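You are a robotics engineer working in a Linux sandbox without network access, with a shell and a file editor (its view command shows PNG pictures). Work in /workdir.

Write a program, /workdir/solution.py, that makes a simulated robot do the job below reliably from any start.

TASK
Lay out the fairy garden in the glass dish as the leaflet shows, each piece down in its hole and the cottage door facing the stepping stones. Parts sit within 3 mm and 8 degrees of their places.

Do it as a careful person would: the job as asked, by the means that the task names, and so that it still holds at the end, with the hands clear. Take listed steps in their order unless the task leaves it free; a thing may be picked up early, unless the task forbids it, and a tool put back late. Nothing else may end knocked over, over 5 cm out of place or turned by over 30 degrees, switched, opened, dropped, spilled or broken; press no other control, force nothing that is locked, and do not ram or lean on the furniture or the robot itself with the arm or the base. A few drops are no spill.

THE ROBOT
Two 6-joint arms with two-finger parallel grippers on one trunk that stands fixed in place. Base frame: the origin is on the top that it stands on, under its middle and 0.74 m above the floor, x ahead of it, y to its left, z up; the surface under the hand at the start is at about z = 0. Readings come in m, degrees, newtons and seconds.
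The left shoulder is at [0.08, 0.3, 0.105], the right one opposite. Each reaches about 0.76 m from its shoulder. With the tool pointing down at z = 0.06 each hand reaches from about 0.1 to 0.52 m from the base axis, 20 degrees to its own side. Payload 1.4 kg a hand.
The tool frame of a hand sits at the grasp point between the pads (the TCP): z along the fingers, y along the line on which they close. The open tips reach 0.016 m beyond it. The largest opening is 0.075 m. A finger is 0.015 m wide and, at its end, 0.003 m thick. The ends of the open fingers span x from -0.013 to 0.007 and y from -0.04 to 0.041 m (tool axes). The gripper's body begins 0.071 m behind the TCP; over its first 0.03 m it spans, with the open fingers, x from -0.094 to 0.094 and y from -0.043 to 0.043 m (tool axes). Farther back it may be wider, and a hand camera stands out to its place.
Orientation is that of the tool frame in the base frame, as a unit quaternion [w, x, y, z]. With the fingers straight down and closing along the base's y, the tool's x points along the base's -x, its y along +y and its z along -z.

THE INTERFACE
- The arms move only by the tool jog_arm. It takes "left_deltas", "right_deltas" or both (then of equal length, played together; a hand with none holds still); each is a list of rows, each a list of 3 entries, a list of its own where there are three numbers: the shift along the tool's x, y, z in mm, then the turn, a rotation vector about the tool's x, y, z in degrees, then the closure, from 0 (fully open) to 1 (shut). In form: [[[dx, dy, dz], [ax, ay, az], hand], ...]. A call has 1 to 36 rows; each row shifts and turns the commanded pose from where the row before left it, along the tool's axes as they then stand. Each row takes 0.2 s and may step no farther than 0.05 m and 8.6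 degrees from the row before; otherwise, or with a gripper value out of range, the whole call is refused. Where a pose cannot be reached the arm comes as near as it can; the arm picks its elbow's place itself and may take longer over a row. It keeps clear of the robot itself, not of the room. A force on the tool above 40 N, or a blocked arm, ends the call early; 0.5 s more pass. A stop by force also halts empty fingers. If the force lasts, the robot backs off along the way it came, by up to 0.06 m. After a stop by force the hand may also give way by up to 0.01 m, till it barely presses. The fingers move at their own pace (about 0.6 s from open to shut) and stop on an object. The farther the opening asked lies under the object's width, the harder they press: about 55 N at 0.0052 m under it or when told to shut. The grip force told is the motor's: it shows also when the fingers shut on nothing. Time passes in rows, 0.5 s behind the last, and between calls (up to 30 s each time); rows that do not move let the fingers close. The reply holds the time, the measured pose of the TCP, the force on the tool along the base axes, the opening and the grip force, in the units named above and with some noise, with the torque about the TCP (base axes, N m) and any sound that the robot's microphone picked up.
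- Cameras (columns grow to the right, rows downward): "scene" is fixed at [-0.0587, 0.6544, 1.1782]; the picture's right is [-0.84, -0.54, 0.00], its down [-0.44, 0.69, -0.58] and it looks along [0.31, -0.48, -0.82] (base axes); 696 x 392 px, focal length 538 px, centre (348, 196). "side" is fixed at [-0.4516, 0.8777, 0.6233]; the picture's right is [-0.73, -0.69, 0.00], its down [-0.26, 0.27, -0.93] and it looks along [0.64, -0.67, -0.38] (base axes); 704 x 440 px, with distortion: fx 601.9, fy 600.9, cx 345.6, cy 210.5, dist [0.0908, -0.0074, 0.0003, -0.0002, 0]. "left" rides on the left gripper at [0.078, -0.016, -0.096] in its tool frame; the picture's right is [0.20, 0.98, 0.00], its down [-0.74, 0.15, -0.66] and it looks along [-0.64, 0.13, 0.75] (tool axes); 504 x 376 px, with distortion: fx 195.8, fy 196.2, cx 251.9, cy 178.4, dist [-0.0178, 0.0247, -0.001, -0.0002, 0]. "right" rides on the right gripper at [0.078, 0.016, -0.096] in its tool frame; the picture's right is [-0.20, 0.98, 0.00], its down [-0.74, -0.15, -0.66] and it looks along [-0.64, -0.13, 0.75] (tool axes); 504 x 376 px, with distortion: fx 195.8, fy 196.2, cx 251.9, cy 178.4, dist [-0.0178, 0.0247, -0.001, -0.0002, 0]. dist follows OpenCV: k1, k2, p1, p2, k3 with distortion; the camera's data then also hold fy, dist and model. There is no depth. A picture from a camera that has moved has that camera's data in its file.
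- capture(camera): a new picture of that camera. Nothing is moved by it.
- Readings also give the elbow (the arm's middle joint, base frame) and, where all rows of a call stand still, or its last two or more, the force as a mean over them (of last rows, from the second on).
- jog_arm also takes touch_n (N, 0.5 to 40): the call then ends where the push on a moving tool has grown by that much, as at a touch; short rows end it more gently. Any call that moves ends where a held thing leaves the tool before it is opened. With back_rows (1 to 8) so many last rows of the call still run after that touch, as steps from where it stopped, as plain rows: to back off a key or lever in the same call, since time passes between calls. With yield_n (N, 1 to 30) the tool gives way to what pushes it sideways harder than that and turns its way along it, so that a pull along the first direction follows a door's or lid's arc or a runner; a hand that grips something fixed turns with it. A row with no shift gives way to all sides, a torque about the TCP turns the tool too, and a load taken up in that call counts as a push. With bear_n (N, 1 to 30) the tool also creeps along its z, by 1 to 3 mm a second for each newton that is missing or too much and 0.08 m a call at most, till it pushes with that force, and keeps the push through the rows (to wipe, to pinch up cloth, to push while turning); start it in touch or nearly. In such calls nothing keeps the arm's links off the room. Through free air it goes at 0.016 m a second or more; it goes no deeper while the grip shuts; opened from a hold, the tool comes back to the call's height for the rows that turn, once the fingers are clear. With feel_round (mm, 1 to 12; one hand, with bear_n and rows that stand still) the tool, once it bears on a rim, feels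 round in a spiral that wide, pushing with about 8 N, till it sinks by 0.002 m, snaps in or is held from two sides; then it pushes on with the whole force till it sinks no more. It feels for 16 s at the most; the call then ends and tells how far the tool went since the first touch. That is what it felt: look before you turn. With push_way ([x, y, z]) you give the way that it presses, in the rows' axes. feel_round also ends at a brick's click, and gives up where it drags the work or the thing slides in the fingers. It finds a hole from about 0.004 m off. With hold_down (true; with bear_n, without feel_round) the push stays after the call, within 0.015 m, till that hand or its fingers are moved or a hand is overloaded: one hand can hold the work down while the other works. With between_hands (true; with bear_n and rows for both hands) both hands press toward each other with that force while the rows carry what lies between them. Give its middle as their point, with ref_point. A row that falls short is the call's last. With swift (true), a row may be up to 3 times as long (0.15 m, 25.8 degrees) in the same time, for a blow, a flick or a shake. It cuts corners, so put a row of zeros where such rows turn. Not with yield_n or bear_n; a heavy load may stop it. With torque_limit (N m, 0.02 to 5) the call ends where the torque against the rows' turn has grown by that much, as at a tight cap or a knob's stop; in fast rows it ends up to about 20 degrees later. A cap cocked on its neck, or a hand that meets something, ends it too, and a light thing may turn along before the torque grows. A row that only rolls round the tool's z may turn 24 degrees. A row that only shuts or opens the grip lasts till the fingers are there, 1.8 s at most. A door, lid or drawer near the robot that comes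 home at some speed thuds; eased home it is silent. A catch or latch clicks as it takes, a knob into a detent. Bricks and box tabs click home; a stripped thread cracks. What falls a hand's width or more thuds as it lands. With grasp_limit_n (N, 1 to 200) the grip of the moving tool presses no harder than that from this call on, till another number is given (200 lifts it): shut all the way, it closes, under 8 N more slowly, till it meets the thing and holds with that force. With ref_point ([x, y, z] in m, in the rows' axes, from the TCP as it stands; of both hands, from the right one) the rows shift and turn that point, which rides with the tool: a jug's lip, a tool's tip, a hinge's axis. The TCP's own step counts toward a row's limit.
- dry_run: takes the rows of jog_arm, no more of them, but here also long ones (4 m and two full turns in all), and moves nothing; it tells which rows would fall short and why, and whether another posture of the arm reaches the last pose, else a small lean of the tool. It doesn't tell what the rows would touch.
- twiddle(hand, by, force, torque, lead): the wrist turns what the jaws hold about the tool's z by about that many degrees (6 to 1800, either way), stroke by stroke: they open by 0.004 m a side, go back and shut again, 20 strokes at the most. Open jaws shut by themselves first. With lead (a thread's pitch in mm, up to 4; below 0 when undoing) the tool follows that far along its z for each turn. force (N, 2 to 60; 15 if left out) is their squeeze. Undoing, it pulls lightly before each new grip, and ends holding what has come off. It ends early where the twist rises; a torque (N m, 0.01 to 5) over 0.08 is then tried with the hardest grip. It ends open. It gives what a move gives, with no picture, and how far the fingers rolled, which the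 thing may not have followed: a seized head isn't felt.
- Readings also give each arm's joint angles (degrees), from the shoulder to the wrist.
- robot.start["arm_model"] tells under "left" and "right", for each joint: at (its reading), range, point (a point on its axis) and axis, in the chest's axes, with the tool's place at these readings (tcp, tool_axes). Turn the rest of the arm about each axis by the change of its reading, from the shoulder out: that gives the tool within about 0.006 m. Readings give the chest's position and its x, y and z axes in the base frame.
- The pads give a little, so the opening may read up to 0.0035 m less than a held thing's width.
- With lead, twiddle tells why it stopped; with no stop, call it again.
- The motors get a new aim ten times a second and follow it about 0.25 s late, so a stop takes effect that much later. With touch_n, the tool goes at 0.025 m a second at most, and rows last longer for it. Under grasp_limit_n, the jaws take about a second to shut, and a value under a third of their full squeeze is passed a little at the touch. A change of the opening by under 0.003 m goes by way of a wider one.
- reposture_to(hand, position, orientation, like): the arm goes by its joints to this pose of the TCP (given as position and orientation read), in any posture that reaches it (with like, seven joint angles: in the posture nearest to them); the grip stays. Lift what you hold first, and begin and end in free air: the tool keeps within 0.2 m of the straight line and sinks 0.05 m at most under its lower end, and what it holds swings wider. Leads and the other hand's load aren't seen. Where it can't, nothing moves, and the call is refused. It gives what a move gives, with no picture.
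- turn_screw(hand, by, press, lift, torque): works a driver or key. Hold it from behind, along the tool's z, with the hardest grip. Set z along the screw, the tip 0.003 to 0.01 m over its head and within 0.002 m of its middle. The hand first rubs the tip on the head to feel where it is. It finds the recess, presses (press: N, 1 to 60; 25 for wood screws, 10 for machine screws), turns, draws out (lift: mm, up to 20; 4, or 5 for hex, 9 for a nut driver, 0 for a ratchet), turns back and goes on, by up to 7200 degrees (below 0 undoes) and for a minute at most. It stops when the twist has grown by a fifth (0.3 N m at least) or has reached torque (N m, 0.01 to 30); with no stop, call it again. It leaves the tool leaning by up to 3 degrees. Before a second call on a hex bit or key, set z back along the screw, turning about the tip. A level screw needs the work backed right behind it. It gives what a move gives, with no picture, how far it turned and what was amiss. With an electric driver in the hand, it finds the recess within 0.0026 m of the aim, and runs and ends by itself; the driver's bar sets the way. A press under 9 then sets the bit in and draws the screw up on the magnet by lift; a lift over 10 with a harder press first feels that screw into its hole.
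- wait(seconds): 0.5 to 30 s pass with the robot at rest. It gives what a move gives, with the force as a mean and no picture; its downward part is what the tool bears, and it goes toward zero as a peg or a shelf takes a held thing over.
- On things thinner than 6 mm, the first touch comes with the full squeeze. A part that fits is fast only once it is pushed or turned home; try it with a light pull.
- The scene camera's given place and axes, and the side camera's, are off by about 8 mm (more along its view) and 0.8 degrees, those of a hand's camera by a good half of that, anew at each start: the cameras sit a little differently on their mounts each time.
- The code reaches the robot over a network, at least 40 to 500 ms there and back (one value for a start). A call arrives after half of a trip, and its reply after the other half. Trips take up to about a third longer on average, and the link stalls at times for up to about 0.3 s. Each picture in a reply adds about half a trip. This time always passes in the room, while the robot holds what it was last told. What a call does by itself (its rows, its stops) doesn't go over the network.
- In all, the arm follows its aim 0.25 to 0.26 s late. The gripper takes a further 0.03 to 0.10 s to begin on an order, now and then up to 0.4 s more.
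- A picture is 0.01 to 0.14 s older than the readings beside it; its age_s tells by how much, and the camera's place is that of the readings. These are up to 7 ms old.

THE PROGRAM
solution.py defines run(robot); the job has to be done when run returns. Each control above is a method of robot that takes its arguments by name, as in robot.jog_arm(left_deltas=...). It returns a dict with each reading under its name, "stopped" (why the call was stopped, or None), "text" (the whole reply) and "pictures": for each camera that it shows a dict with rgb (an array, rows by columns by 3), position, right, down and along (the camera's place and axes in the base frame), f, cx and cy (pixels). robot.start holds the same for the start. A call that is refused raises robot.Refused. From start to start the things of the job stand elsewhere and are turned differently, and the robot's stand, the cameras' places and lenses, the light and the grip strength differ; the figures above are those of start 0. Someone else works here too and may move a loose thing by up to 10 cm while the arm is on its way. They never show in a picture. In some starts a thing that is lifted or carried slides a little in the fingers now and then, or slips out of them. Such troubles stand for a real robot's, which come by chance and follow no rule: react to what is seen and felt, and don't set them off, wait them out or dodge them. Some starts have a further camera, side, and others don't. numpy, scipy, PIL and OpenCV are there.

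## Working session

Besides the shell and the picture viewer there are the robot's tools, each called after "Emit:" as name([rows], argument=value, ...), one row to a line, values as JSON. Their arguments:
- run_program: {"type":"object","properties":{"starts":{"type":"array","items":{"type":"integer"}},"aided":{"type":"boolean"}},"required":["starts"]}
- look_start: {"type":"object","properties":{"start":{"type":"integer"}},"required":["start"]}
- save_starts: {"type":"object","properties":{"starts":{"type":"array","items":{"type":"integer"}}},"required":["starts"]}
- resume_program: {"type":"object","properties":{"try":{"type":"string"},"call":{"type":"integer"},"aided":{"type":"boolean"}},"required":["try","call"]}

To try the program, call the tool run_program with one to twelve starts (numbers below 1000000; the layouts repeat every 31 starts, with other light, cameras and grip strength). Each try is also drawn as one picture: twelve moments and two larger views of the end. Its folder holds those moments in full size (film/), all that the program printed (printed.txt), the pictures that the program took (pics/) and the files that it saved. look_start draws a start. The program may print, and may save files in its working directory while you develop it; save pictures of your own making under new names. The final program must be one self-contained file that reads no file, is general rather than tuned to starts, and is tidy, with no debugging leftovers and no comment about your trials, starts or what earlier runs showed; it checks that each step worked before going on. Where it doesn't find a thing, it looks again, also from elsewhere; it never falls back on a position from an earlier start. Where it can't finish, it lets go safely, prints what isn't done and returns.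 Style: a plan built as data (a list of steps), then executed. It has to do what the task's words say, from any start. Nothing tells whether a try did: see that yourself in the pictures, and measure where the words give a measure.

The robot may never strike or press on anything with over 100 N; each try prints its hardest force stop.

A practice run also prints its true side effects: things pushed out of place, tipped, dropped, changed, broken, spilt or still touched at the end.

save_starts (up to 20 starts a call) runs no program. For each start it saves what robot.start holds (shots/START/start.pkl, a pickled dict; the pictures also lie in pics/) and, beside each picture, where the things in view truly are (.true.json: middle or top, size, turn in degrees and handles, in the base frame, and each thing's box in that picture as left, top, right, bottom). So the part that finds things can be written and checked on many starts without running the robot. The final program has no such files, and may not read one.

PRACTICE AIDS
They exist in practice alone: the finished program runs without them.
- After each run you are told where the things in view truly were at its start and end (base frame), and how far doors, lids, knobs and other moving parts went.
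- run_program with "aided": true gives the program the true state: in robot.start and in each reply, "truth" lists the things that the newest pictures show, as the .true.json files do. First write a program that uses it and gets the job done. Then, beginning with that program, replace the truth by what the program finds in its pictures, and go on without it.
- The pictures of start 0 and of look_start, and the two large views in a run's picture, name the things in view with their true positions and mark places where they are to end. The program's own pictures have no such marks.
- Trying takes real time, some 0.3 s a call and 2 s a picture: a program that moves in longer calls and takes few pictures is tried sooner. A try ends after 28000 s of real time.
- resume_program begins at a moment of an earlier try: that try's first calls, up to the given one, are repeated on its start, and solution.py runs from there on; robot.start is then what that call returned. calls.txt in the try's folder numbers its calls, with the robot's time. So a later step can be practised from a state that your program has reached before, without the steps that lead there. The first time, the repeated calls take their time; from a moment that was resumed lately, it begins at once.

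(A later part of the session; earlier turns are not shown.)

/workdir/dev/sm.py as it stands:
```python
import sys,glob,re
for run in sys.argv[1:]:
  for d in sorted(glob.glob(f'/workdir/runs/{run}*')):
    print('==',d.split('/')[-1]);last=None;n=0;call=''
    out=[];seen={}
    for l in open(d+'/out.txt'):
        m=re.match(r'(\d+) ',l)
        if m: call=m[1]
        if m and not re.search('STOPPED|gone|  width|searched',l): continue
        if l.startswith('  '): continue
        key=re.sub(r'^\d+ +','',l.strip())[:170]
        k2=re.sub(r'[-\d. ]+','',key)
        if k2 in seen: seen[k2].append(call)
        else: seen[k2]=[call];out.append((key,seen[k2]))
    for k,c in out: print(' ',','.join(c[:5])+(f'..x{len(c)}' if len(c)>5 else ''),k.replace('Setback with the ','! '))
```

Emit:
run_program(starts=[5,13,14,18,17,15,16,21], aided=true)

```text
start 5: the program ran to its end; ended at 846 s after 755 calls; force stops 0; side effects: none; picture: runs/027_start5/film.png
truly, at the start (base frame, m): planting dish middle [0.255, 0.1, 0.028], turned -90.0 degrees; stepping stone middle [0.148, 0.336, 0.008], turned -147.0 degrees; stepping stone middle [0.255, 0.44, 0.008], turned -58.0 degrees; toy pond middle [0.406, 0.207, 0.008], turned 178.0 degrees; moss plug middle [0.156, 0.453, 0.018], turned 169.0 degrees; toy cottage middle [0.115, 0.158, 0.021], turned 71.0 degrees; button fern middle [0.396, 0.112, 0.041], turned -63.0 degrees; button fern middle [0.347, 0.406, 0.041], turned -38.0 degrees; red toadstool middle [0.172, -0.124, 0.023], turned -51.0 degrees; red toadstool middle [0.186, -0.227, 0.023], turned 180.0 degrees; yellow toadstool middle [0.408, 0.04, 0.023], turned 110.0 degrees; picket fence middle [0.282, -0.227, 0.03], turned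 -30.0 degrees; picket fence middle [0.264, -0.257, 0.03], turned -30.0 degrees; cottage roof middle [0.033, -0.12, 0.021], turned -130.0 degrees; chimney pot middle [0.108, -0.37, 0.01], turned 49.0 degrees; glass tube middle [0.345, -0.397, 0.066], turned -90.0 degrees
truly, at the end (base frame, m): planting dish middle [0.255, 0.1, 0.028], turned -90.0 degrees; stepping stone middle [0.255, 0.096, 0.052], turned -176.0 degrees; stepping stone middle [0.214, 0.103, 0.052], turned -161.0 degrees; toy pond middle [0.229, 0.022, 0.052], turned 39.0 degrees; moss plug middle [0.229, 0.195, 0.058], turned 165.0 degrees; toy cottage middle [0.304, 0.099, 0.063], turned -90.0 degrees; button fern middle [0.306, 0.004, 0.075], turned -33.0 degrees; button fern middle [0.306, 0.194, 0.075], turned -86.0 degrees; red toadstool middle [0.269, 0.147, 0.059], turned 10.0 degrees; red toadstool middle [0.22, 0.146, 0.059], turned -58.0 degrees; yellow toadstool middle [0.273, 0.052, 0.059], turned 133.0 degrees; picket fence middle [0.18, 0.161, 0.059], turned 90.0 degrees; picket fence middle [0.18, 0.042, 0.059], turned -90.0 degrees; cottage roof middle [0.304, 0.099, 0.097], turned -90.0 degrees; chimney pot middle [0.108, -0.37, 0.01], turned 49.0 degrees; glass tube middle [0.345, -0.397, 0.066], turned -90.0 degrees

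start 13: the program ran to its end; ended at 2065 s after 1128 calls; force stops 0; side effects: none; picture: runs/027_start13/film.png
truly, at the start (base frame, m): planting dish middle [0.255, 0.1, 0.028], turned -90.0 degrees; stepping stone middle [0.116, 0.147, 0.008], turned -59.0 degrees; stepping stone middle [0.489, 0.476, 0.008], turned -59.0 degrees; toy pond middle [0.277, 0.403, 0.008], turned -15.0 degrees; moss plug middle [0.395, 0.044, 0.018], turned 171.0 degrees; toy cottage middle [0.236, -0.318, 0.021], turned 46.0 degrees; button fern middle [0.363, 0.398, 0.041], turned -100.0 degrees; button fern middle [0.185, 0.334, 0.041], turned 104.0 degrees; red toadstool middle [0.152, -0.112, 0.023], turned 88.0 degrees; red toadstool middle [0.394, -0.013, 0.023], turned 60.0 degrees; yellow toadstool middle [0.435, -0.303, 0.023], turned -48.0 degrees; picket fence middle [0.334, -0.22, 0.03], turned 5.0 degrees; picket fence middle [0.338, -0.255, 0.03], turned 5.0 degrees; cottage roof middle [0.089, -0.141, 0.021], turned 37.0 degrees; glass tube middle [0.345, -0.397, 0.066], turned -90.0 degrees; glass tube middle [0.345, -0.441, 0.066], turned -90.0 degrees
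truly, at the end (base frame, m): planting dish middle [0.255, 0.1, 0.028], turned -90.0 degrees; stepping stone middle [0.255, 0.096, 0.052], turned 35.0 degrees; stepping stone middle [0.215, 0.103, 0.052], turned 135.0 degrees; toy pond middle [0.231, 0.022, 0.052], turned 114.0 degrees; moss plug middle [0.229, 0.196, 0.058], turned -159.0 degrees; toy cottage middle [0.271, -0.375, 0.018], turned 5.0 degrees; button fern middle [0.306, 0.195, 0.075], turned -168.0 degrees; button fern middle [0.306, 0.005, 0.075], turned 10.0 degrees; red toadstool middle [0.218, 0.146, 0.059], turned -126.0 degrees; red toadstool middle [0.269, 0.149, 0.059], turned 80.0 degrees; yellow toadstool middle [0.273, 0.052, 0.059], turned 107.0 degrees; picket fence middle [0.18, 0.162, 0.059], turned 90.0 degrees; picket fence middle [0.18, 0.041, 0.059], turned 90.0 degrees; cottage roof middle [0.089, -0.141, 0.021], turned 37.0 degrees; chimney pot middle [-0.013, 0.07, 0.01], turned -28.0 degrees; glass tube middle [0.345, -0.397, 0.066], turned -90.0 degrees

start 14: the program ran to its end; ended at 685 s after 536 calls; force stops 0; side effects: none; picture: runs/027_start14/film.png
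truly, at the start (base frame, m): planting dish middle [0.305, 0.2, 0.028], turned -90.0 degrees; stepping stone middle [0.501, 0.466, 0.008], turned 108.0 degrees; stepping stone middle [0.419, 0.495, 0.008], turned 13.0 degrees; toy pond middle [0.368, 0.427, 0.008], turned -25.0 degrees; moss plug middle [0.144, 0.206, 0.018], turned 103.0 degrees; toy cottage middle [0.451, 0.148, 0.021], turned -138.0 degrees; button fern middle [0.449, 0.313, 0.041], turned -97.0 degrees; button fern middle [0.233, 0.528, 0.041], turned -119.0 degrees; red toadstool middle [0.494, -0.163, 0.023], turned -62.0 degrees; red toadstool middle [0.206, -0.21, 0.023], turned -143.0 degrees; yellow toadstool middle [0.446, 0.07, 0.023], turned 96.0 degrees; picket fence middle [0.371, -0.107, 0.03], turned 0.0 degrees; picket fence middle [0.371, -0.142, 0.03], turned 0.0 degrees; cottage roof middle [0.157, 0.031, 0.021], turned -13.0 degrees; chimney pot middle [0.236, -0.047, 0.01], turned -116.0 degrees; glass tube middle [0.395, -0.297, 0.066], turned -90.0 degrees
truly, at the end (base frame, m): planting dish middle [0.305, 0.2, 0.028], turned -90.0 degrees; stepping stone middle [0.305, 0.196, 0.052], turned 15.0 degrees; stepping stone middle [0.265, 0.203, 0.052], turned -73.0 degrees; toy pond middle [0.279, 0.121, 0.052], turned -80.0 degrees; moss plug middle [0.279, 0.295, 0.058], turned 102.0 degrees; toy cottage middle [0.355, 0.2, 0.063], turned -90.0 degrees; button fern middle [0.356, 0.105, 0.075], turned 161.0 degrees; button fern middle [0.357, 0.294, 0.075], turned -173.0 degrees; red toadstool middle [0.319, 0.247, 0.059], turned -117.0 degrees; red toadstool middle [0.269, 0.246, 0.059], turned 65.0 degrees; yellow toadstool middle [0.323, 0.152, 0.059], turned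 -90.0 degrees; picket fence middle [0.23, 0.262, 0.059], turned 90.0 degrees; picket fence middle [0.231, 0.142, 0.059], turned 90.0 degrees; cottage roof middle [0.354, 0.199, 0.097], turned 90.0 degrees; chimney pot middle [0.354, 0.199, 0.116], turned -87.0 degrees; oak upright middle [0.265, -0.385, 0.064], turned -90.0 degrees

start 18: the program ran to its end; ended at 739 s after 566 calls; force stops 0; side effects: none; picture: runs/027_start18/film.png
truly, at the start (base frame, m): planting dish middle [0.303, -0.084, 0.028], turned -89.0 degrees; stepping stone middle [0.37, 0.184, 0.008], turned 73.0 degrees; stepping stone middle [0.096, -0.062, 0.008], turned -143.0 degrees; toy pond middle [0.176, 0.208, 0.008], turned -122.0 degrees; moss plug middle [0.302, 0.233, 0.018], turned -51.0 degrees; toy cottage middle [0.447, -0.103, 0.021], turned 144.0 degrees; button fern middle [0.353, 0.115, 0.041], turned 160.0 degrees; button fern middle [0.521, 0.157, 0.041], turned -165.0 degrees; red toadstool middle [0.467, -0.423, 0.023], turned 154.0 degrees; red toadstool middle [0.46, -0.179, 0.023], turned -121.0 degrees; yellow toadstool middle [0.442, -0.227, 0.023], turned 64.0 degrees; picket fence middle [0.285, -0.459, 0.03], turned -4.0 degrees; picket fence middle [0.282, -0.494, 0.03], turned -4.0 degrees; cottage roof middle [0.195, -0.322, 0.021], turned 103.0 degrees; chimney pot middle [0.185, -0.506, 0.01], turned -24.0 degrees; ornament holder middle [0.288, -0.409, 0.01], turned -94.0 degrees
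truly, at the end (base frame, m): planting dish middle [0.303, -0.084, 0.028], turned -89.0 degrees; stepping stone middle [0.264, -0.082, 0.052], turned -159.0 degrees; stepping stone middle [0.304, -0.088, 0.052], turned -86.0 degrees; toy pond middle [0.28, -0.162, 0.052], turned 79.0 degrees; moss plug middle [0.274, 0.011, 0.058], turned -102.0 degrees; toy cottage middle [0.354, -0.082, 0.063], turned -89.0 degrees; button fern middle [0.357, -0.177, 0.075], turned -69.0 degrees; button fern middle [0.353, 0.012, 0.075], turned -151.0 degrees; red toadstool middle [0.267, -0.039, 0.059], turned 174.0 degrees; red toadstool middle [0.317, -0.035, 0.059], turned 108.0 degrees; yellow toadstool middle [0.323, -0.131, 0.059], turned 56.0 degrees; picket fence middle [0.227, -0.023, 0.059], turned 91.0 degrees; picket fence middle [0.23, -0.143, 0.059], turned -89.0 degrees; cottage roof middle [0.354, -0.082, 0.097], turned -89.0 degrees; chimney pot middle [0.354, -0.083, 0.116], turned 88.0 degrees; ornament holder middle [0.288, -0.409, 0.01], turned -94.0 degrees

start 17: the program ran to its end; ended at 867 s after 601 calls; force stops 0; side effects: none; picture: runs/027_start17/film.png
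truly, at the start (base frame, m): planting dish middle [0.314, 0.129, 0.028], turned -94.0 degrees; stepping stone middle [0.422, 0.434, 0.008], turned -11.0 degrees; stepping stone middle [0.279, 0.41, 0.008], turned 151.0 degrees; toy pond middle [0.072, 0.169, 0.008], turned -13.0 degrees; moss plug middle [0.347, 0.349, 0.018], turned -67.0 degrees; toy cottage middle [0.109, 0.081, 0.021], turned -121.0 degrees; button fern middle [0.463, 0.5, 0.041], turned 140.0 degrees; button fern middle [0.201, 0.444, 0.041], turned -124.0 degrees; red toadstool middle [0.445, 0.194, 0.023], turned 91.0 degrees; red toadstool middle [0.3, -0.272, 0.023], turned 96.0 degrees; yellow toadstool middle [0.309, -0.327, 0.023], turned 82.0 degrees; picket fence middle [0.384, -0.206, 0.03], turned -7.0 degrees; picket fence middle [0.38, -0.241, 0.03], turned -7.0 degrees; cottage roof middle [0.294, -0.114, 0.021], turned 13.0 degrees; chimney pot middle [0.21, -0.38, 0.01], turned 178.0 degrees; glass tube middle [0.395, -0.397, 0.066], turned -90.0 degrees
truly, at the end (base frame, m): planting dish middle [0.314, 0.129, 0.028], turned -94.0 degrees; stepping stone middle [0.275, 0.134, 0.052], turned 51.0 degrees; stepping stone middle [0.314, 0.125, 0.052], turned 92.0 degrees; toy pond middle [0.284, 0.054, 0.052], turned 70.0 degrees; moss plug middle [0.296, 0.226, 0.058], turned -15.0 degrees; toy cottage middle [0.364, 0.126, 0.063], turned -94.0 degrees; button fern middle [0.372, 0.221, 0.075], turned -160.0 degrees; button fern middle [0.361, 0.032, 0.075], turned 75.0 degrees; red toadstool middle [0.281, 0.178, 0.059], turned 85.0 degrees; red toadstool middle [0.332, 0.176, 0.059], turned -39.0 degrees; yellow toadstool middle [0.329, 0.08, 0.059], turned 89.0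 degrees; picket fence middle [0.244, 0.196, 0.059], turned 87.0 degrees; picket fence middle [0.236, 0.076, 0.059], turned 86.0 degrees; cottage roof middle [0.364, 0.127, 0.097], turned 87.0 degrees; chimney pot middle [0.364, 0.127, 0.116], turned -126.0 degrees; oak upright middle [0.265, -0.485, 0.064], turned -90.0 degrees

start 15: the program ran to its end; ended at 786 s after 510 calls; force stops 0; side effects: none; picture: runs/027_start15/film.png
truly, at the start (base frame, m): planting dish middle [0.327, -0.032, 0.028], turned -14.0 degrees; stepping stone middle [0.416, 0.265, 0.008], turned -146.0 degrees; stepping stone middle [0.234, 0.125, 0.008], turned -82.0 degrees; toy pond middle [0.123, 0.112, 0.008], turned 63.0 degrees; moss plug middle [0.376, 0.138, 0.018], turned 88.0 degrees; toy cottage middle [0.329, -0.285, 0.021], turned -1.0 degrees; button fern middle [0.235, 0.332, 0.041], turned -163.0 degrees; button fern middle [0.344, 0.359, 0.041], turned -105.0 degrees; red toadstool middle [0.16, -0.302, 0.023], turned -87.0 degrees; red toadstool middle [0.229, -0.329, 0.023], turned -102.0 degrees; yellow toadstool middle [0.297, -0.388, 0.023], turned 140.0 degrees; picket fence middle [0.412, -0.323, 0.03], turned 3.0 degrees; picket fence middle [0.414, -0.358, 0.03], turned 3.0 degrees; cottage roof middle [0.556, -0.284, 0.021], turned 36.0 degrees; chimney pot middle [0.318, -0.198, 0.01], turned 148.0 degrees; ornament holder middle [0.41, -0.273, 0.01], turned -87.0 degrees
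truly, at the end (base frame, m): planting dish middle [0.327, -0.032, 0.028], turned -14.0 degrees; stepping stone middle [0.331, -0.033, 0.052], turned 69.0 degrees; stepping stone middle [0.315, -0.07, 0.052], turned -125.0 degrees; toy pond middle [0.396, -0.075, 0.052], turned 14.0 degrees; moss plug middle [0.228, -0.035, 0.058], turned -87.0 degrees; toy cottage middle [0.339, 0.017, 0.063], turned -14.0 degrees; button fern middle [0.432, -0.005, 0.075], turned -87.0 degrees; button fern middle [0.248, 0.041, 0.075], turned 120.0 degrees; red toadstool middle [0.284, -0.007, 0.059], turned 117.0 degrees; red toadstool middle [0.274, -0.056, 0.059], turned -118.0 degrees; yellow toadstool middle [0.377, -0.027, 0.059], turned 82.0 degrees; picket fence middle [0.249, -0.09, 0.059], turned 166.0 degrees; picket fence middle [0.366, -0.119, 0.059], turned 166.0 degrees; cottage roof middle [0.339, 0.017, 0.097], turned 166.0 degrees; chimney pot middle [0.338, 0.018, 0.116], turned 167.0 degrees; glass tube middle [0.395, -0.497, 0.066], turned -90.0 degrees

start 16: the program ran to its end; ended at 723 s after 556 calls; force stops 0; side effects: none; picture: runs/027_start16/film.png
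truly, at the start (base frame, m): planting dish middle [0.316, -0.006, 0.028], turned -91.0 degrees; stepping stone middle [0.238, 0.3, 0.008], turned 79.0 degrees; stepping stone middle [0.503, 0.277, 0.008], turned -144.0 degrees; toy pond middle [0.322, 0.187, 0.008], turned 72.0 degrees; moss plug middle [0.318, 0.254, 0.018], turned 83.0 degrees; toy cottage middle [0.142, -0.092, 0.021], turned -83.0 degrees; button fern middle [0.399, 0.297, 0.041], turned 32.0 degrees; button fern middle [0.195, 0.193, 0.041], turned 114.0 degrees; red toadstool middle [0.406, 0.226, 0.023], turned -127.0 degrees; red toadstool middle [0.194, -0.19, 0.023], turned -62.0 degrees; yellow toadstool middle [0.3, -0.344, 0.023], turned -177.0 degrees; picket fence middle [0.421, -0.335, 0.03], turned 3.0 degrees; picket fence middle [0.423, -0.37, 0.03], turned 3.0 degrees; cottage roof middle [0.206, -0.347, 0.021], turned 117.0 degrees; chimney pot middle [0.151, -0.422, 0.01], turned -79.0 degrees; ornament holder middle [0.418, -0.285, 0.01], turned -87.0 degrees
truly, at the end (base frame, m): planting dish middle [0.316, -0.006, 0.028], turned -91.0 degrees; stepping stone middle [0.275, -0.003, 0.052], turned 48.0 degrees; stepping stone middle [0.316, -0.01, 0.052], turned 52.0 degrees; toy pond middle [0.29, -0.083, 0.052], turned -167.0 degrees; moss plug middle [0.29, 0.091, 0.058], turned 168.0 degrees; toy cottage middle [0.366, -0.006, 0.063], turned -91.0 degrees; button fern middle [0.37, 0.087, 0.075], turned 7.0 degrees; button fern middle [0.366, -0.102, 0.075], turned 80.0 degrees; red toadstool middle [0.33, 0.042, 0.059], turned 110.0 degrees; red toadstool middle [0.281, 0.04, 0.059], turned 79.0 degrees; yellow toadstool middle [0.333, -0.054, 0.059], turned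 118.0 degrees; picket fence middle [0.241, 0.057, 0.059], turned -90.0 degrees; picket fence middle [0.24, -0.063, 0.059], turned 89.0 degrees; cottage roof middle [0.366, -0.006, 0.097], turned 89.0 degrees; chimney pot middle [0.366, -0.006, 0.116], turned 171.0 degrees; glass tube middle [0.395, -0.497, 0.066], turned -90.0 degrees

start 21: the program ran to its end; ended at 768 s after 606 calls; force stops 0; side effects: none; picture: runs/027_start21/film.png
truly, at the start (base frame, m): planting dish middle [0.255, 0.1, 0.028], turned -90.0 degrees; stepping stone middle [0.082, 0.071, 0.008], turned 101.0 degrees; stepping stone middle [0.305, 0.281, 0.008], turned -57.0 degrees; toy pond middle [0.311, 0.41, 0.008], turned -140.0 degrees; moss plug middle [0.19, 0.304, 0.018], turned -144.0 degrees; toy cottage middle [0.247, -0.351, 0.021], turned 110.0 degrees; button fern middle [0.381, 0.299, 0.041], turned 72.0 degrees; button fern middle [0.409, 0.411, 0.041], turned 14.0 degrees; red toadstool middle [0.248, -0.237, 0.023], turned 64.0 degrees; red toadstool middle [0.072, -0.083, 0.023], turned 137.0 degrees; yellow toadstool middle [0.499, -0.25, 0.023], turned -23.0 degrees; picket fence middle [0.345, -0.217, 0.03], turned -10.0 degrees; picket fence middle [0.339, -0.251, 0.03], turned -10.0 degrees; cottage roof middle [0.24, -0.109, 0.021], turned -74.0 degrees; chimney pot middle [0.118, -0.002, 0.01], turned 177.0 degrees; glass tube middle [0.345, -0.397, 0.066], turned -90.0 degrees
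truly, at the end (base frame, m): planting dish middle [0.255, 0.1, 0.028], turned -90.0 degrees; stepping stone middle [0.255, 0.096, 0.052], turned 51.0 degrees; stepping stone middle [0.214, 0.102, 0.052], turned 167.0 degrees; toy pond middle [0.231, 0.022, 0.052], turned 8.0 degrees; moss plug middle [0.228, 0.195, 0.058], turned -129.0 degrees; toy cottage middle [0.305, 0.099, 0.063], turned -90.0 degrees; button fern middle [0.306, 0.004, 0.075], turned 37.0 degrees; button fern middle [0.307, 0.195, 0.075], turned -19.0 degrees; red toadstool middle [0.219, 0.146, 0.059], turned 113.0 degrees; red toadstool middle [0.269, 0.147, 0.059], turned -136.0 degrees; yellow toadstool middle [0.273, 0.052, 0.059], turned -55.0 degrees; picket fence middle [0.181, 0.161, 0.059], turned 90.0 degrees; picket fence middle [0.18, 0.042, 0.059], turned 90.0 degrees; cottage roof middle [0.305, 0.099, 0.097], turned 90.0 degrees; chimney pot middle [0.305, 0.099, 0.116], turned -164.0 degrees; glass tube middle [0.345, -0.397, 0.066], turned -90.0 degrees
```

```bash
cd /workdir; python dev/sm.py 027 | cut -c1-220 | head -70; cat dev/lg; grep -n "ROUTE chimney" runs/027_start5/out.txt | head -30
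```

```text
== 027_start13
  66,159 Looking for the chimney.
  132,225 searched chimney False
  298 STOPPED stopped in row 8 (right hand): the held thing left the tool; the commanded pose is now the measured one [] [27.7  9.0 -0.3 -9.7  0.0 91.1] 0.00 [ 233.6 -253.5  10
  299 Setback: the cottage slipped out of the fingers.
  299,321,337,353,435..x11 Looking for the cottage.
  321,337,353,517 searched cottage True | err [ 0.6 -0.2  1.0] tilt 89/90 foot 0.0
  321,337,353 Setback: no hand can take the cottage where it lies.
  435,606,688,770,786..x7 searched cottage False | err [ 1.3 -0.2 -0.2] tilt 90/90 foot 0.0
  435,606,688,770,786..x42 Setback: the cottage is nowhere to be seen.
  524 Setback: the cottage is not where it was.
  821 Setback: the yellow toadstool is not where it was.
  821 Looking for the yellow toadstool.
  839 searched yellow toadstool True | err [ 1.3 -1.8  0.5] tilt 74/77 foot -0.012
  1125 Not done: the cottage is not in its place (cottage).
  1125 Not done: the roof is not in its place (cottage top).
  1125 Not done: the chimney is not in its place (roof peg).
  1125 real 2640 cpu 595 MB 409
== 027_start14
  71 Setback: the pond is not where it was.
  71 Looking for the pond.
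  87 searched pond True | err [-5.9  2.1  0.0] tilt 0/0 foot 0.0
  533 real 943 cpu 68 MB 375
== 027_start15
  507 real 1007 cpu 71 MB 373
== 027_start16
  408 STOPPED None ['right hand out of reach, approached as far as the arm can: row 1 (row 1: the arm would meet the other arm; short by 0.006 m and 1.0 degrees)'] [-0.6 -0.2 -
  409 Setback: the right hand stopped short (out of reach).
  553 real 973 cpu 63 MB 374
== 027_start17
  598 real 1146 cpu 72 MB 373
== 027_start18
  192 Setback: the roof is not where it was.
  192 Looking for the roof.
  218 searched roof True | err [ 2.3 -3.6 -0.4] tilt 0/0 foot 0.0
  388,391 Setback: the fern stands otherwise than it seemed.
  563 real 992 cpu 70 MB 374
== 027_start21
  603 real 1052 cpu 78 MB 374
== 027_start5
  221,226,231,236,241..x12 Setback: the right hand would come too near the robot.
  571,577,583,589,595..x24 Setback: the right hand finds no free way.
  752 Not done: the chimney is not in its place (roof peg).
  752 real 1144 cpu 101 MB 374
#!/bin/bash
# lg RUN from to [grep -v pattern]
awk -v a=$2 -v b=$3 '{if($1~/^[0-9]+$/)n=$1; if(n>=a&&n<=b)print}' /workdir/runs/$1/out.txt | uniq | grep -Ev "${4:-^$}" | sed -E 's/ +/ /g; s/\[ /[/g; s/-0\.0 /0 /g; s/([[ ])0\.0/\10/g' | cut -c1-${5:-170}
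100:214 ROUTE chimney right cost 25.0 tilt 20 width 14 roof peg [-26.6 -12.4 147.0  61.9   9.6 -25.9]
105:221 ROUTE chimney right cost 31.6 tilt 40 width 14 roof peg [ -3.1   6.7 146.0  62.9  17.4 -22.6]
110:226 ROUTE chimney right cost 31.0 tilt 20 width 14 roof peg [-19.2 -15.5 149.1  62.1  11.0 -30.8]
115:231 ROUTE chimney right cost 45.2 tilt 30 width 14 roof peg [-14.2  -3.2 146.4  62.5  13.9 -25.2]
120:236 ROUTE chimney right cost 51.2 tilt 30 width 14 roof peg [ -7.9  -5.5 148.4  62.3  15.0 -27.8]
125:241 ROUTE chimney right cost 63.0 tilt 20 width 14 roof peg [-27.3 -12.2 146.9  61.8   9.4 -25.5]
130:246 ROUTE chimney right cost 69.0 tilt 20 width 14 roof peg [-19.6 -15.2 149.0  62.0  10.9 -30.6]
135:251 ROUTE chimney right cost 75.6 tilt 40 width 14 roof peg [ -1.8   6.3 146.4  62.7  17.6 -23.0]
140:256 ROUTE chimney right cost 88.3 tilt 15 width 14 roof peg [-28.9 -18.7 148.6  61.6   8.1 -29.1]
145:262 ROUTE chimney right cost 95.6 tilt 40 width 14 roof peg [  2.1   5.1 147.8  62.3  18.1 -23.9]
150:268 ROUTE chimney right cost 101.2 tilt 30 width 14 roof peg [-18.0  -1.8 145.2  62.7  13.1 -23.6]
155:273 ROUTE chimney right cost 114.2 tilt 15 width 14 roof peg [-28.5 -18.8 148.7  61.7   8.0 -29.2]
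299:557 ROUTE chimney right cost 124.3 tilt 20 width 14 roof peg [-21.1 -15.1 148.8  61.9  10.3 -29.4]
313:571 ROUTE chimney right cost 124.3 tilt 20 width 14 roof peg [-21.4 -15.2 148.7  62.1  10.5 -29.5]
321:577 ROUTE chimney right cost 124.3 tilt 20 width 14 roof peg [-21.4 -15.2 148.7  62.1  10.5 -29.5]
329:583 ROUTE chimney right cost 124.3 tilt 20 width 14 roof peg [-21.4 -15.2 148.7  62.1  10.5 -29.5]
337:589 ROUTE chimney right cost 124.3 tilt 20 width 14 roof peg [-21.4 -15.2 148.7  62.1  10.5 -29.5]
345:595 ROUTE chimney right cost 124.3 tilt 20 width 14 roof peg [-21.4 -15.2 148.7  62.1  10.5 -29.5]
353:601 ROUTE chimney right cost 124.3 tilt 20 width 14 roof peg [-21.4 -15.2 148.7  62.1  10.5 -29.5]
361:607 ROUTE chimney right cost 124.3 tilt 20 width 14 roof peg [-21.4 -15.2 148.7  62.1  10.5 -29.5]
369:613 ROUTE chimney right cost 124.3 tilt 20 width 14 roof peg [-21.4 -15.2 148.7  62.1  10.5 -29.5]
377:619 ROUTE chimney right cost 124.3 tilt 20 width 14 roof peg [-21.4 -15.2 148.7  62.1  10.5 -29.5]
385:625 ROUTE chimney right cost 124.3 tilt 20 width 14 roof peg [-21.4 -15.2 148.7  62.1  10.5 -29.5]
393:631 ROUTE chimney right cost 124.3 tilt 20 width 14 roof peg [-21.4 -15.2 148.7  62.1  10.5 -29.5]
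414:654 ROUTE chimney right cost 124.7 tilt 20 width 14 roof peg [-21.1 -15.1 148.8  61.9  10.3 -29.3]
428:667 ROUTE chimney right cost 124.8 tilt 20 width 14 roof peg [-21.5 -15.2 148.7  62.1  10.5 -29.5]
436:673 ROUTE chimney right cost 124.8 tilt 20 width 14 roof peg [-21.5 -15.2 148.7  62.1  10.5 -29.5]
444:679 ROUTE chimney right cost 124.8 tilt 20 width 14 roof peg [-21.5 -15.2 148.7  62.1  10.5 -29.5]
452:685 ROUTE chimney right cost 124.8 tilt 20 width 14 roof peg [-21.5 -15.2 148.7  62.1  10.5 -29.5]
460:691 ROUTE chimney right cost 124.8 tilt 20 width 14 roof peg [-21.5 -15.2 148.7  62.1  10.5 -29.5]
```

```bash
cd /workdir && grep -n -i "cottage\|Setback" runs/027_start13/out.txt | grep -v DRY | cut -c1-230 | head -40
```

```text
13:66 find cottage [(0.52, 3.58, 238, -319, 0, 0)]
74:283 ROUTE cottage right cost 7.8 tilt 0 width 36 None [  4.0 -10.7 134.5  56.5   1.0 -41.9]
75:288   sight cottage 0.89 [ 0.0 -0.0  0.0  0.0  0.0 -0.0] | err [ 1.6 -0.3  0.0] tilt 0/0 foot 0.0
77:290   sight cottage 0.82 [ 0.0 -0.0 -0.0 -0.0  0.0 -0.0] | err [ 1.6 -0.3  0.0] tilt 0/0 foot 0.0
83:Setback: the cottage slipped out of the fingers.
84:Looking for the cottage.
85:321 find cottage [(0.79, 4.29, 269, -354, 18, 89), (0.54, 3.08, 290, -372, 20, 90), (0.5, 2.95, 247, -375, 20, 90), (0.49, 2.91, 246, -371, 21, 90)]
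88:321   searched cottage True | err [ 0.6 -0.2  1.0] tilt 89/90 foot 0.0
89:Setback: no hand can take the cottage where it lies.
90:Looking for the cottage.
91:337 find cottage [(0.54, 3.02, 271, -354, 18, 89)]
94:337   searched cottage True | err [ 1.4 -0.1 -0.2] tilt 90/90 foot 0.0
95:Setback: no hand can take the cottage where it lies.
96:Looking for the cottage.
97:353 find cottage [(0.54, 3.84, 271, -354, 18, 89)]
100:353   searched cottage True | err [ 1.3 -0.2 -0.2] tilt 90/90 foot 0.0
101:Setback: no hand can take the cottage where it lies.
102:Looking for the cottage.
103:369 find cottage []
105:369 find cottage []
107:435 find cottage []
109:435 find cottage []
111:435   searched cottage False | err [ 1.3 -0.2 -0.2] tilt 90/90 foot 0.0
112:Setback: the cottage is nowhere to be seen.
113:Looking for the cottage.
114:451 find cottage []
116:451 find cottage []
118:517 find cottage [(0.28, 1.59, 300, 591, 22, 94)]
121:517   searched cottage True | err [  4.1 967.4   3.4] tilt 93/90 foot 0.0
122:517 ROUTE cottage left cost 38.7 tilt 48 width 36 None [ 69.0  12.3 120.3  32.6  43.7  61.4]
123:520   sight cottage 0.28 [ 1.9 -0.1  1.3  0.0  0.1  0.1] | err [  4.1 967.0   3.5] tilt 93/90 foot 0.0
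126:524   sight cottage 0.22 [0.0 0.0 0.0 0.0 0.0 0.0] | err [  4.1 967.0   3.5] tilt 93/90 foot 0.0
127:Setback: the cottage is not where it was.
128:Looking for the cottage.
129:540 find cottage []
131:540 find cottage []
133:606 find cottage []
135:606 find cottage []
137:606   searched cottage False | err [  4.1 967.0   3.5] tilt 93/90 foot 0.0
138:Setback: the cottage is nowhere to be seen.
```

```bash
cd /workdir && dev/lg 027_start13 0 322 'DRY|hover|watch|verify|landed|down|stands' 200 | cut -c1-200 | grep -v "find [lhdpfmry]" ; sed -n 296,301p runs/027_start13/calls.txt | cut -c1-300; dev/lg 027_start5 214 231 'xx' 330;  dev/lg 027_start5 557 577 'xx' 260
```

```text
66 find cottage [(0.52, 3.58, 238, -319, 0, 0)]
66 find chimney []
66 find stone [(0.63, 4.12, 498, 480, 0, 0), (0.6, 4.51, 120, 149, 0, 0)]
66 find stone [(0.63, 4.12, 499, 480, 0, 0)]
66 find chimney []
Looking for the chimney.
132 find chimney []
132 searched chimney False 
132 ROUTE pond left cost 0.8 tilt 5 width 44 pond [37.3 1.0 129.8 52.5 3.9 -89.6]
135 sight pond 0.81 [0 0 0 -0.1 0.1 -0.0] | err [6.7 3.2 0] tilt 0/0 foot 0
137 sight pond 0.78 [0 0 0 -0.1 0 -0.0] | err [6.7 3.4 0] tilt 0/0 foot 0
143 held 42.00 [0 -0.2 0 -0.8 0 0.8] | err [6.4 3.9 -0.0] tilt 0/0 foot 0
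Looking for the chimney.
225 find chimney []
225 searched chimney False 
225 ROUTE stone left cost 1.0 tilt 0 width 24 door stone [-79.2 -15.2 141.9 55.8 -0.3 58.5]
228 sight stone 0.60 [0 0 0 -0.1 -0.2 0] | err [3.4 2.6 -0.5] tilt 0/0 foot 0
231 sight stone 0.55 [0 0 0 0 -0.1 0] | err [3.4 2.5 -0.5] tilt 0/0 foot 0
232 regained [0 -0.2 0.1 0 0 -0.0]
235 regained [0 0 0 -0.1 -0.1 -0.0]
240 held 22.60 [0 0.1 0 0.3 0 0.4] | err [4.2 2.7 -0.5] tilt 1/0 foot 0
242 regained [-0.1 -0.1 0 0.2 0 -0.0]
258 ROUTE stone left cost 1.5 tilt 5 width 24 gate stone [28.2 44.4 68.3 68.6 3.6 -111.1]
261 sight stone 0.74 [0 0 0 -1.2 -1.0 0] | err [7.8 1.9 -0.5] tilt 0/0 foot 0
263 sight stone 0.66 [0 0 0 -0.2 -0.1 0] | err [7.5 1.9 -0.5] tilt 0/0 foot 0
267 held 22.30 [0 -0.1 0 -0.1 0 0.5] | err [7.0 1.2 -0.5] tilt 0/0 foot 0
269 tight way 1 4
283 ROUTE cottage right cost 7.8 tilt 0 width 36 None [4.0 -10.7 134.5 56.5 1.0 -41.9]
288 sight cottage 0.89 [0 0 0 0 0 -0.0] | err [1.6 -0.3 0] tilt 0/0 foot 0
290 sight cottage 0.82 [0 0 0 0 0 -0.0] | err [1.6 -0.3 0] tilt 0/0 foot 0
295 held 35.50 [0 0 0 1.2 0 0.7] | err [1.2 0.1 0] tilt 0/0 foot 0
298 STOPPED stopped in row 8 (right hand): the held thing left the tool; the commanded pose is now the measured one [] [27.7 9.0 -0.3 -9.7 0 91.1] 00 [233.6 -253.5 106.2] [1.7 0.7 -0.6]
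299 regained [0 0 0 0 0 -0.0]
Setback: the cottage slipped out of the fingers.
Looking for the cottage.
321 find cottage [(0.79, 4.29, 269, -354, 18, 89), (0.54, 3.08, 290, -372, 20, 90), (0.5, 2.95, 247, -375, 20, 90), (0.49, 2.91, 246, -371, 21, 90)]
321 find chimney []
321 searched cottage True | err [0.6 -0.2 1.0] tilt 89/90 foot 0
Setback: no hand can take the cottage where it lies.
Looking for the cottage.
296 455.0 s jog_arm
297 455.3 s dry_run
298 457.4 s jog_arm
299 458.3 s reposture_to
300 458.6 s dry_run
301 461.1 s jog_arm
214 verify 0.62 True [-0.7 -0.1 -0.2 0.4 -0.9 0.7] | err [-0.8 -0.4 -0.7] tilt 0/0 foot 076
214 ROUTE chimney right cost 25.0 tilt 20 width 14 roof peg [-26.6 -12.4 147.0 61.9 9.6 -25.9]
219 sight chimney 0.83 [0 0 0 0 0.1 -0.0] | err [3.2 4.6 -0.1] tilt 0/0 foot 0
220 regained [0 -0.1 0.1 -0.1 0.1 -0.1]
221 DRY right hand would fall short: row 1, 3, 4, 5 (row 1: the arm would meet the robot's body; short by 01 m and 0 degrees; no clear posture reaches the last pose from here; it does with the tool turned by [10.0, 11.0, -3.0] degrees about the base axes)
Setback: the right hand would come too near the robot.
221 ROUTE chimney right cost 31.6 tilt 40 width 14 roof peg [-3.1 6.7 146.0 62.9 17.4 -22.6]
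224 sight chimney 0.83 [0 0 0 0 0 0] | err [3.2 4.5 -0.1] tilt 0/0 foot 0
225 regained [0 -0.1 0.1 0 0.2 -0.0]
226 DRY right hand would fall short: row 3, 4, 5 (row 3: the arm would meet the robot's body; short by 006 m and 1.0 degrees; no clear posture reaches the last pose from here; it does with the tool turned by [3.0, 13.0, -7.0] degrees about the base axes)
Setback: the right hand would come too near the robot.
226 ROUTE chimney right cost 31.0 tilt 20 width 14 roof peg [-19.2 -15.5 149.1 62.1 11.0 -30.8]
229 sight chimney 0.83 [0 0 0 0 0 -0.0] | err [3.2 4.5 -0.1] tilt 0/0 foot 0
230 regained [-0.1 0 0 0 0.1 -0.1]
231 DRY right hand would fall short: row 1, 3, 4, 5 (row 1: the arm would meet the robot's body; short by 007 m and 0 degrees; no clear posture reaches the last pose from here; it does with the tool turned by [14.0, 3.0, -5.0] degrees about the base axes)
Setback: the right hand would come too near the robot.
231 ROUTE chimney right cost 45.2 tilt 30 width 14 roof peg [-14.2 -3.2 146.4 62.5 13.9 -25.2]
557 inspect pond True 3 [-0.1 -0.2 -0.7 0.2 -0.5 -0.7] | err [0.2 -0.1 -0.6] tilt 0/0 foot 044
557 inspect roof True 5 [0 -0.4 0 0.5 -0.4 0.8] | err [-0.5 -0.4 -0.2] tilt 0/0 foot 076
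557 inspect fern True 1 [0.1 1.3 0 -0.1 -0.3 0.5] | err [0.3 0 -0.4] tilt 1/0 foot 034
557 inspect fern True 2 [0.9 4.0 0 -2.5 -0.1 1.8] | err [0.6 0.6 0.8] tilt 4/0 foot 034
557 inspect moss True 2 [-0.2 0.5 0 -0.4 -0.2 0] | err [0.2 1.3 0.1] tilt 0/0 foot 04
557 inspect red toadstool True 4 [0.3 0.1 0.1 0.4 -0.1 0.5] | err [-0.1 0.5 0.3] tilt 0/0 foot 036
557 inspect red toadstool True 3 [-0.1 0.4 -0.1 0.1 0.4 0.3] | err [-0.4 -0.1 0] tilt 0/0 foot 036
557 inspect yellow toadstool True 4 [0.5 -0.5 -0.2 -0.1 0.1 0.5] | err [-0.3 0.3 0.3] tilt 1/0 foot 036
557 inspect cottage True 3 [0.2 0 -0.1 0.6 0.2 0.4] | err [1.1 0.2 0.5] tilt 0/0 foot 042
557 inspect stone True 5 [0.7 0.2 -0.1 -0.3 0.1 -0.3] | err [0 0.3 -0.7] tilt 1/0 foot 044
557 inspect stone True 5 [0.3 0.1 -0.1 0.2 -0.6 -0.2] | err [0.4 0 -0.6] tilt 0/0 foot 044
557 inspect fence True 2 [-0.9 -0.1 -0.1 0.4 0 0.8] | err [0.5 0.8 0.4] tilt 1/0 foot 04
557 inspect fence True 3 [-1.3 0.1 0.2 0 -0.9 0.4] | err [-0.7 0.2 0] tilt 1/0 foot 04
557 ROUTE chimney right cost 124.3 tilt 20 width 14 roof peg [-21.1 -15.1 148.8 61.9 10.3 -29.4]
558 DRY right hand would fall short: row 22 (row 22: the arm would meet the robot's body; short by 004 m and 1.0 degrees; no clear posture reaches the last pose from here; it does with the tool turned by [-3.0, 15.0, 0] degrees about the base axes)
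559 DRY right hand would fall short: row 24 (row 24: the arm would meet the robot's body; short by 005 m and 1.0 degrees; no clear posture reaches the last pose from here; it does with the tool turned by [-3.0, 15.0, 0] degrees about the base axes)
560 DRY right hand would fall short: row 18 (row 18: the arm would meet the robot's body; short by 012 m and 3.0 degrees; no clear posture reaches the last pose from here; it does with the tool turned by [-3.0, 15.0, 0] degrees about the base axes)
561 DRY right hand would fall short: row 19, 20, 21 (row 19: the arm would meet the robot's body; short by 014 m and 5.0 degrees; no clear posture reaches the last pose from here; it does with the tool turned by [-3.0, 15.0, 0] degrees about the base axes)
562 DRY right hand would fall short: row 21 (row 21: the arm would meet the robot's body; short by 005 m and 1.0 degrees; no clear posture reaches the last pose from here; it does with the tool turned by [-3.0, 15.0, 0] degrees about the base axes)
563 DRY right hand would fall short: row 20 (row 20: the arm would meet the robot's body; short by 01 m and 1.0 degrees; no clear posture reaches the last pose from here; it does with the tool turned by [-3.0, 15.0, 0] degrees about the base axes)
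566 DRY right hand would fall short: row 10 (row 10: the arm would meet the robot's body; short by 005 m and 1.0 degrees; no clear posture reaches the last pose from here; it does with the tool turned by [-3.0, 15.0, 0] degrees about the base axes)
567 DRY right hand would fall short: row 11 (row 11: the arm would meet the robot's body; short by 005 m and 1.0 degrees; no clear posture reaches the last pose from here; it does with the tool turned by [-3.0, 15.0, 0] degrees about the base axes)
568 DRY right hand would fall short: row 8 (row 8: the arm would meet the robot's body; short by 007 m and 2.0 degrees; no clear posture reaches the last pose from here; it does with the tool turned by [-3.0, 15.0, 0] degrees about the base axes)
569 DRY right hand would fall short: row 8, 9, 10 (row 8: the arm would meet the robot's body; short by 004 m and 2.0 degrees; no clear posture reaches the last pose from here; it does with the tool turned by [-3.0, 15.0, 0] degrees about the base axes)
570 DRY right hand would fall short: row 10 (row 10: the arm would meet the robot's body; short by 007 m and 1.0 degrees; no clear posture reaches the last pose from here; it does with the tool turned by [-3.0, 15.0, 0] degrees about the base axes)
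571 DRY right hand would fall short: row 9 (row 9: the arm would meet the robot's body; short by 01 m and 1.0 degrees; no clear posture reaches the last pose from here; it does with the tool turned by [-3.0, 15.0, 0] degrees about the base axes)
Setback: the right hand finds no free way.
571 ROUTE chimney right cost 124.3 tilt 20 width 14 roof peg [-21.4 -15.2 148.7 62.1 10.5 -29.5]
572 DRY right hand would fall short: row 10 (row 10: the arm would meet the robot's body; short by 005 m and 1.0 degrees; no clear posture reaches the last pose from here; it does with the tool turned by [-3.0, 15.0, 0] degrees about the base axes)
573 DRY right hand would fall short: row 11 (row 11: the arm would meet the robot's body; short by 005 m and 1.0 degrees; no clear posture reaches the last pose from here; it does with the tool turned by [-3.0, 15.0, 0] degrees about the base axes)
574 DRY right hand would fall short: row 8 (row 8: the arm would meet the robot's body; short by 007 m and 2.0 degrees; no clear posture reaches the last pose from here; it does with the tool turned by [-3.0, 15.0, 0] degrees about the base axes)
575 DRY right hand would fall short: row 8, 9, 10 (row 8: the arm would meet the robot's body; short by 004 m and 2.0 degrees; no clear posture reaches the last pose from here; it does with the tool turned by [-3.0, 15.0, 0] degrees about the base axes)
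576 DRY right hand would fall short: row 10 (row 10: the arm would meet the robot's body; short by 006 m and 1.0 degrees; no clear posture reaches the last pose from here; it does with the tool turned by [-3.0, 15.0, 0] degrees about the base axes)
577 DRY right hand would fall short: row 9 (row 9: the arm would meet the robot's body; short by 01 m and 1.0 degrees; no clear posture reaches the last pose from here; it does with the tool turned by [-3.0, 15.0, 0] degrees about the base axes)
Setback: the right hand finds no free way.
577 ROUTE chimney right cost 124.3 tilt 20 width 14 roof peg [-21.4 -15.2 148.7 62.1 10.5 -29.5]
```

View /workdir/runs/027_start13/film.png

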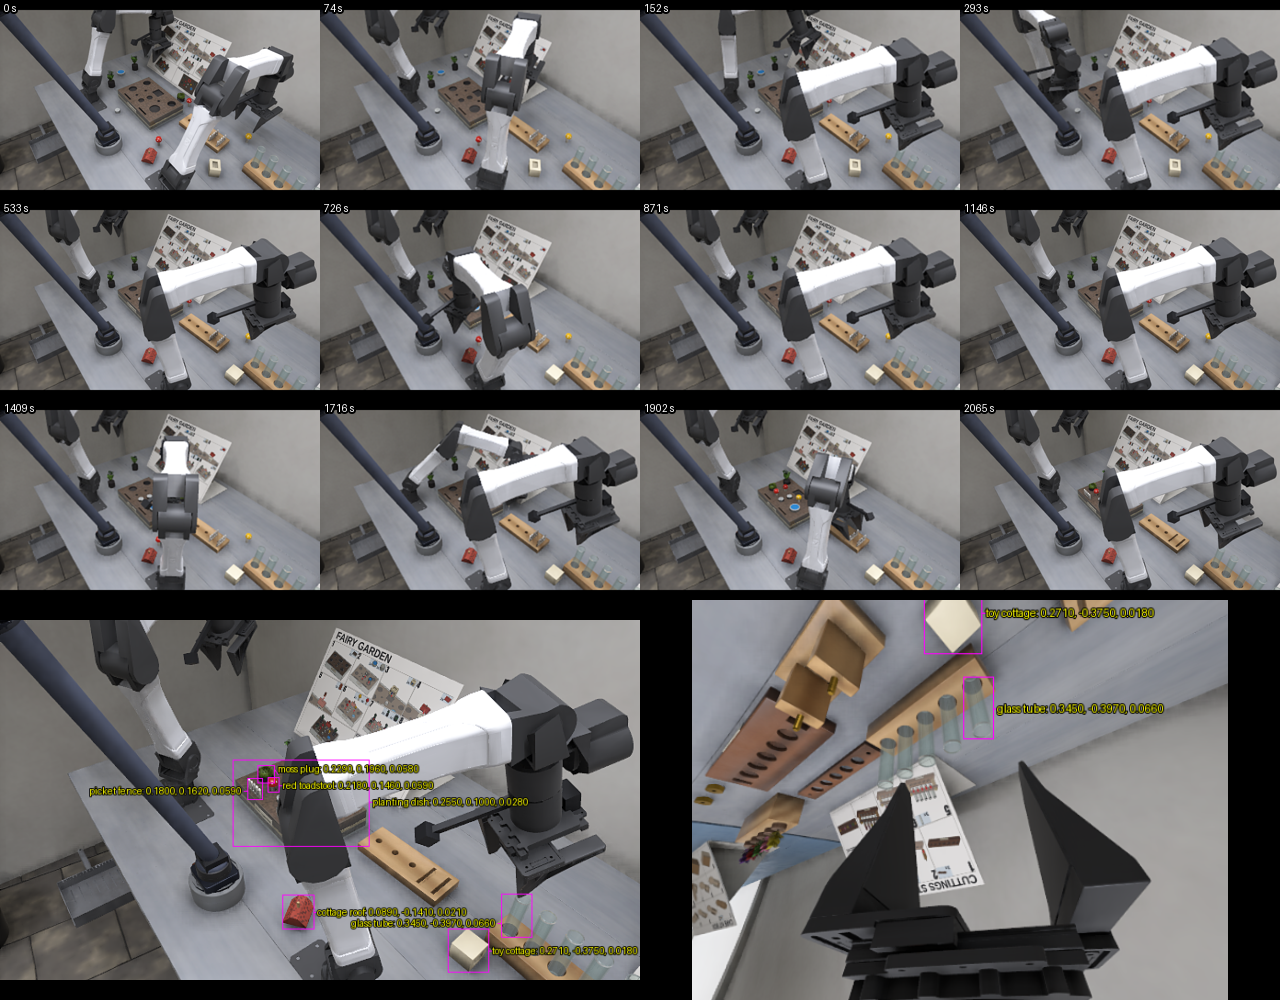

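```bash
cd /workdir && for d in runs/0{11,12,13,14,15,16,18,20,21,27}_*; do [ -f $d/out.txt ] && grep -H -A6 "left the tool" $d/out.txt | grep -E "left the tool|slipped|searched" | sed -E 's/runs.//; s/.out.txt.//; s/stopped in row.*measured one//' | cut -c1-170; done; ls -d runs/0{11,12,13,14,15,16,18,20,21,27}_* | sed 's/.*start//' | sort -n | uniq -c | awk '{printf "%s:%s ",$2,$1}'
```

```text
027_start13298 STOPPED  [] [27.7  9.0 -0.3 -9.7  0.0 91.1] 0.00 [ 233.6 -253.5  106.2] [ 1.7  0.7 -0.6]
027_start13Setback: the cottage slipped out of the fingers.
0:1 1:1 2:3 3:7 4:2 5:5 6:1 7:1 8:1 9:1 10:1 11:1 12:1 13:2 14:2 15:1 16:1 17:2 18:2 19:1 20:1 21:1 22:1 26:2 30:1 
```

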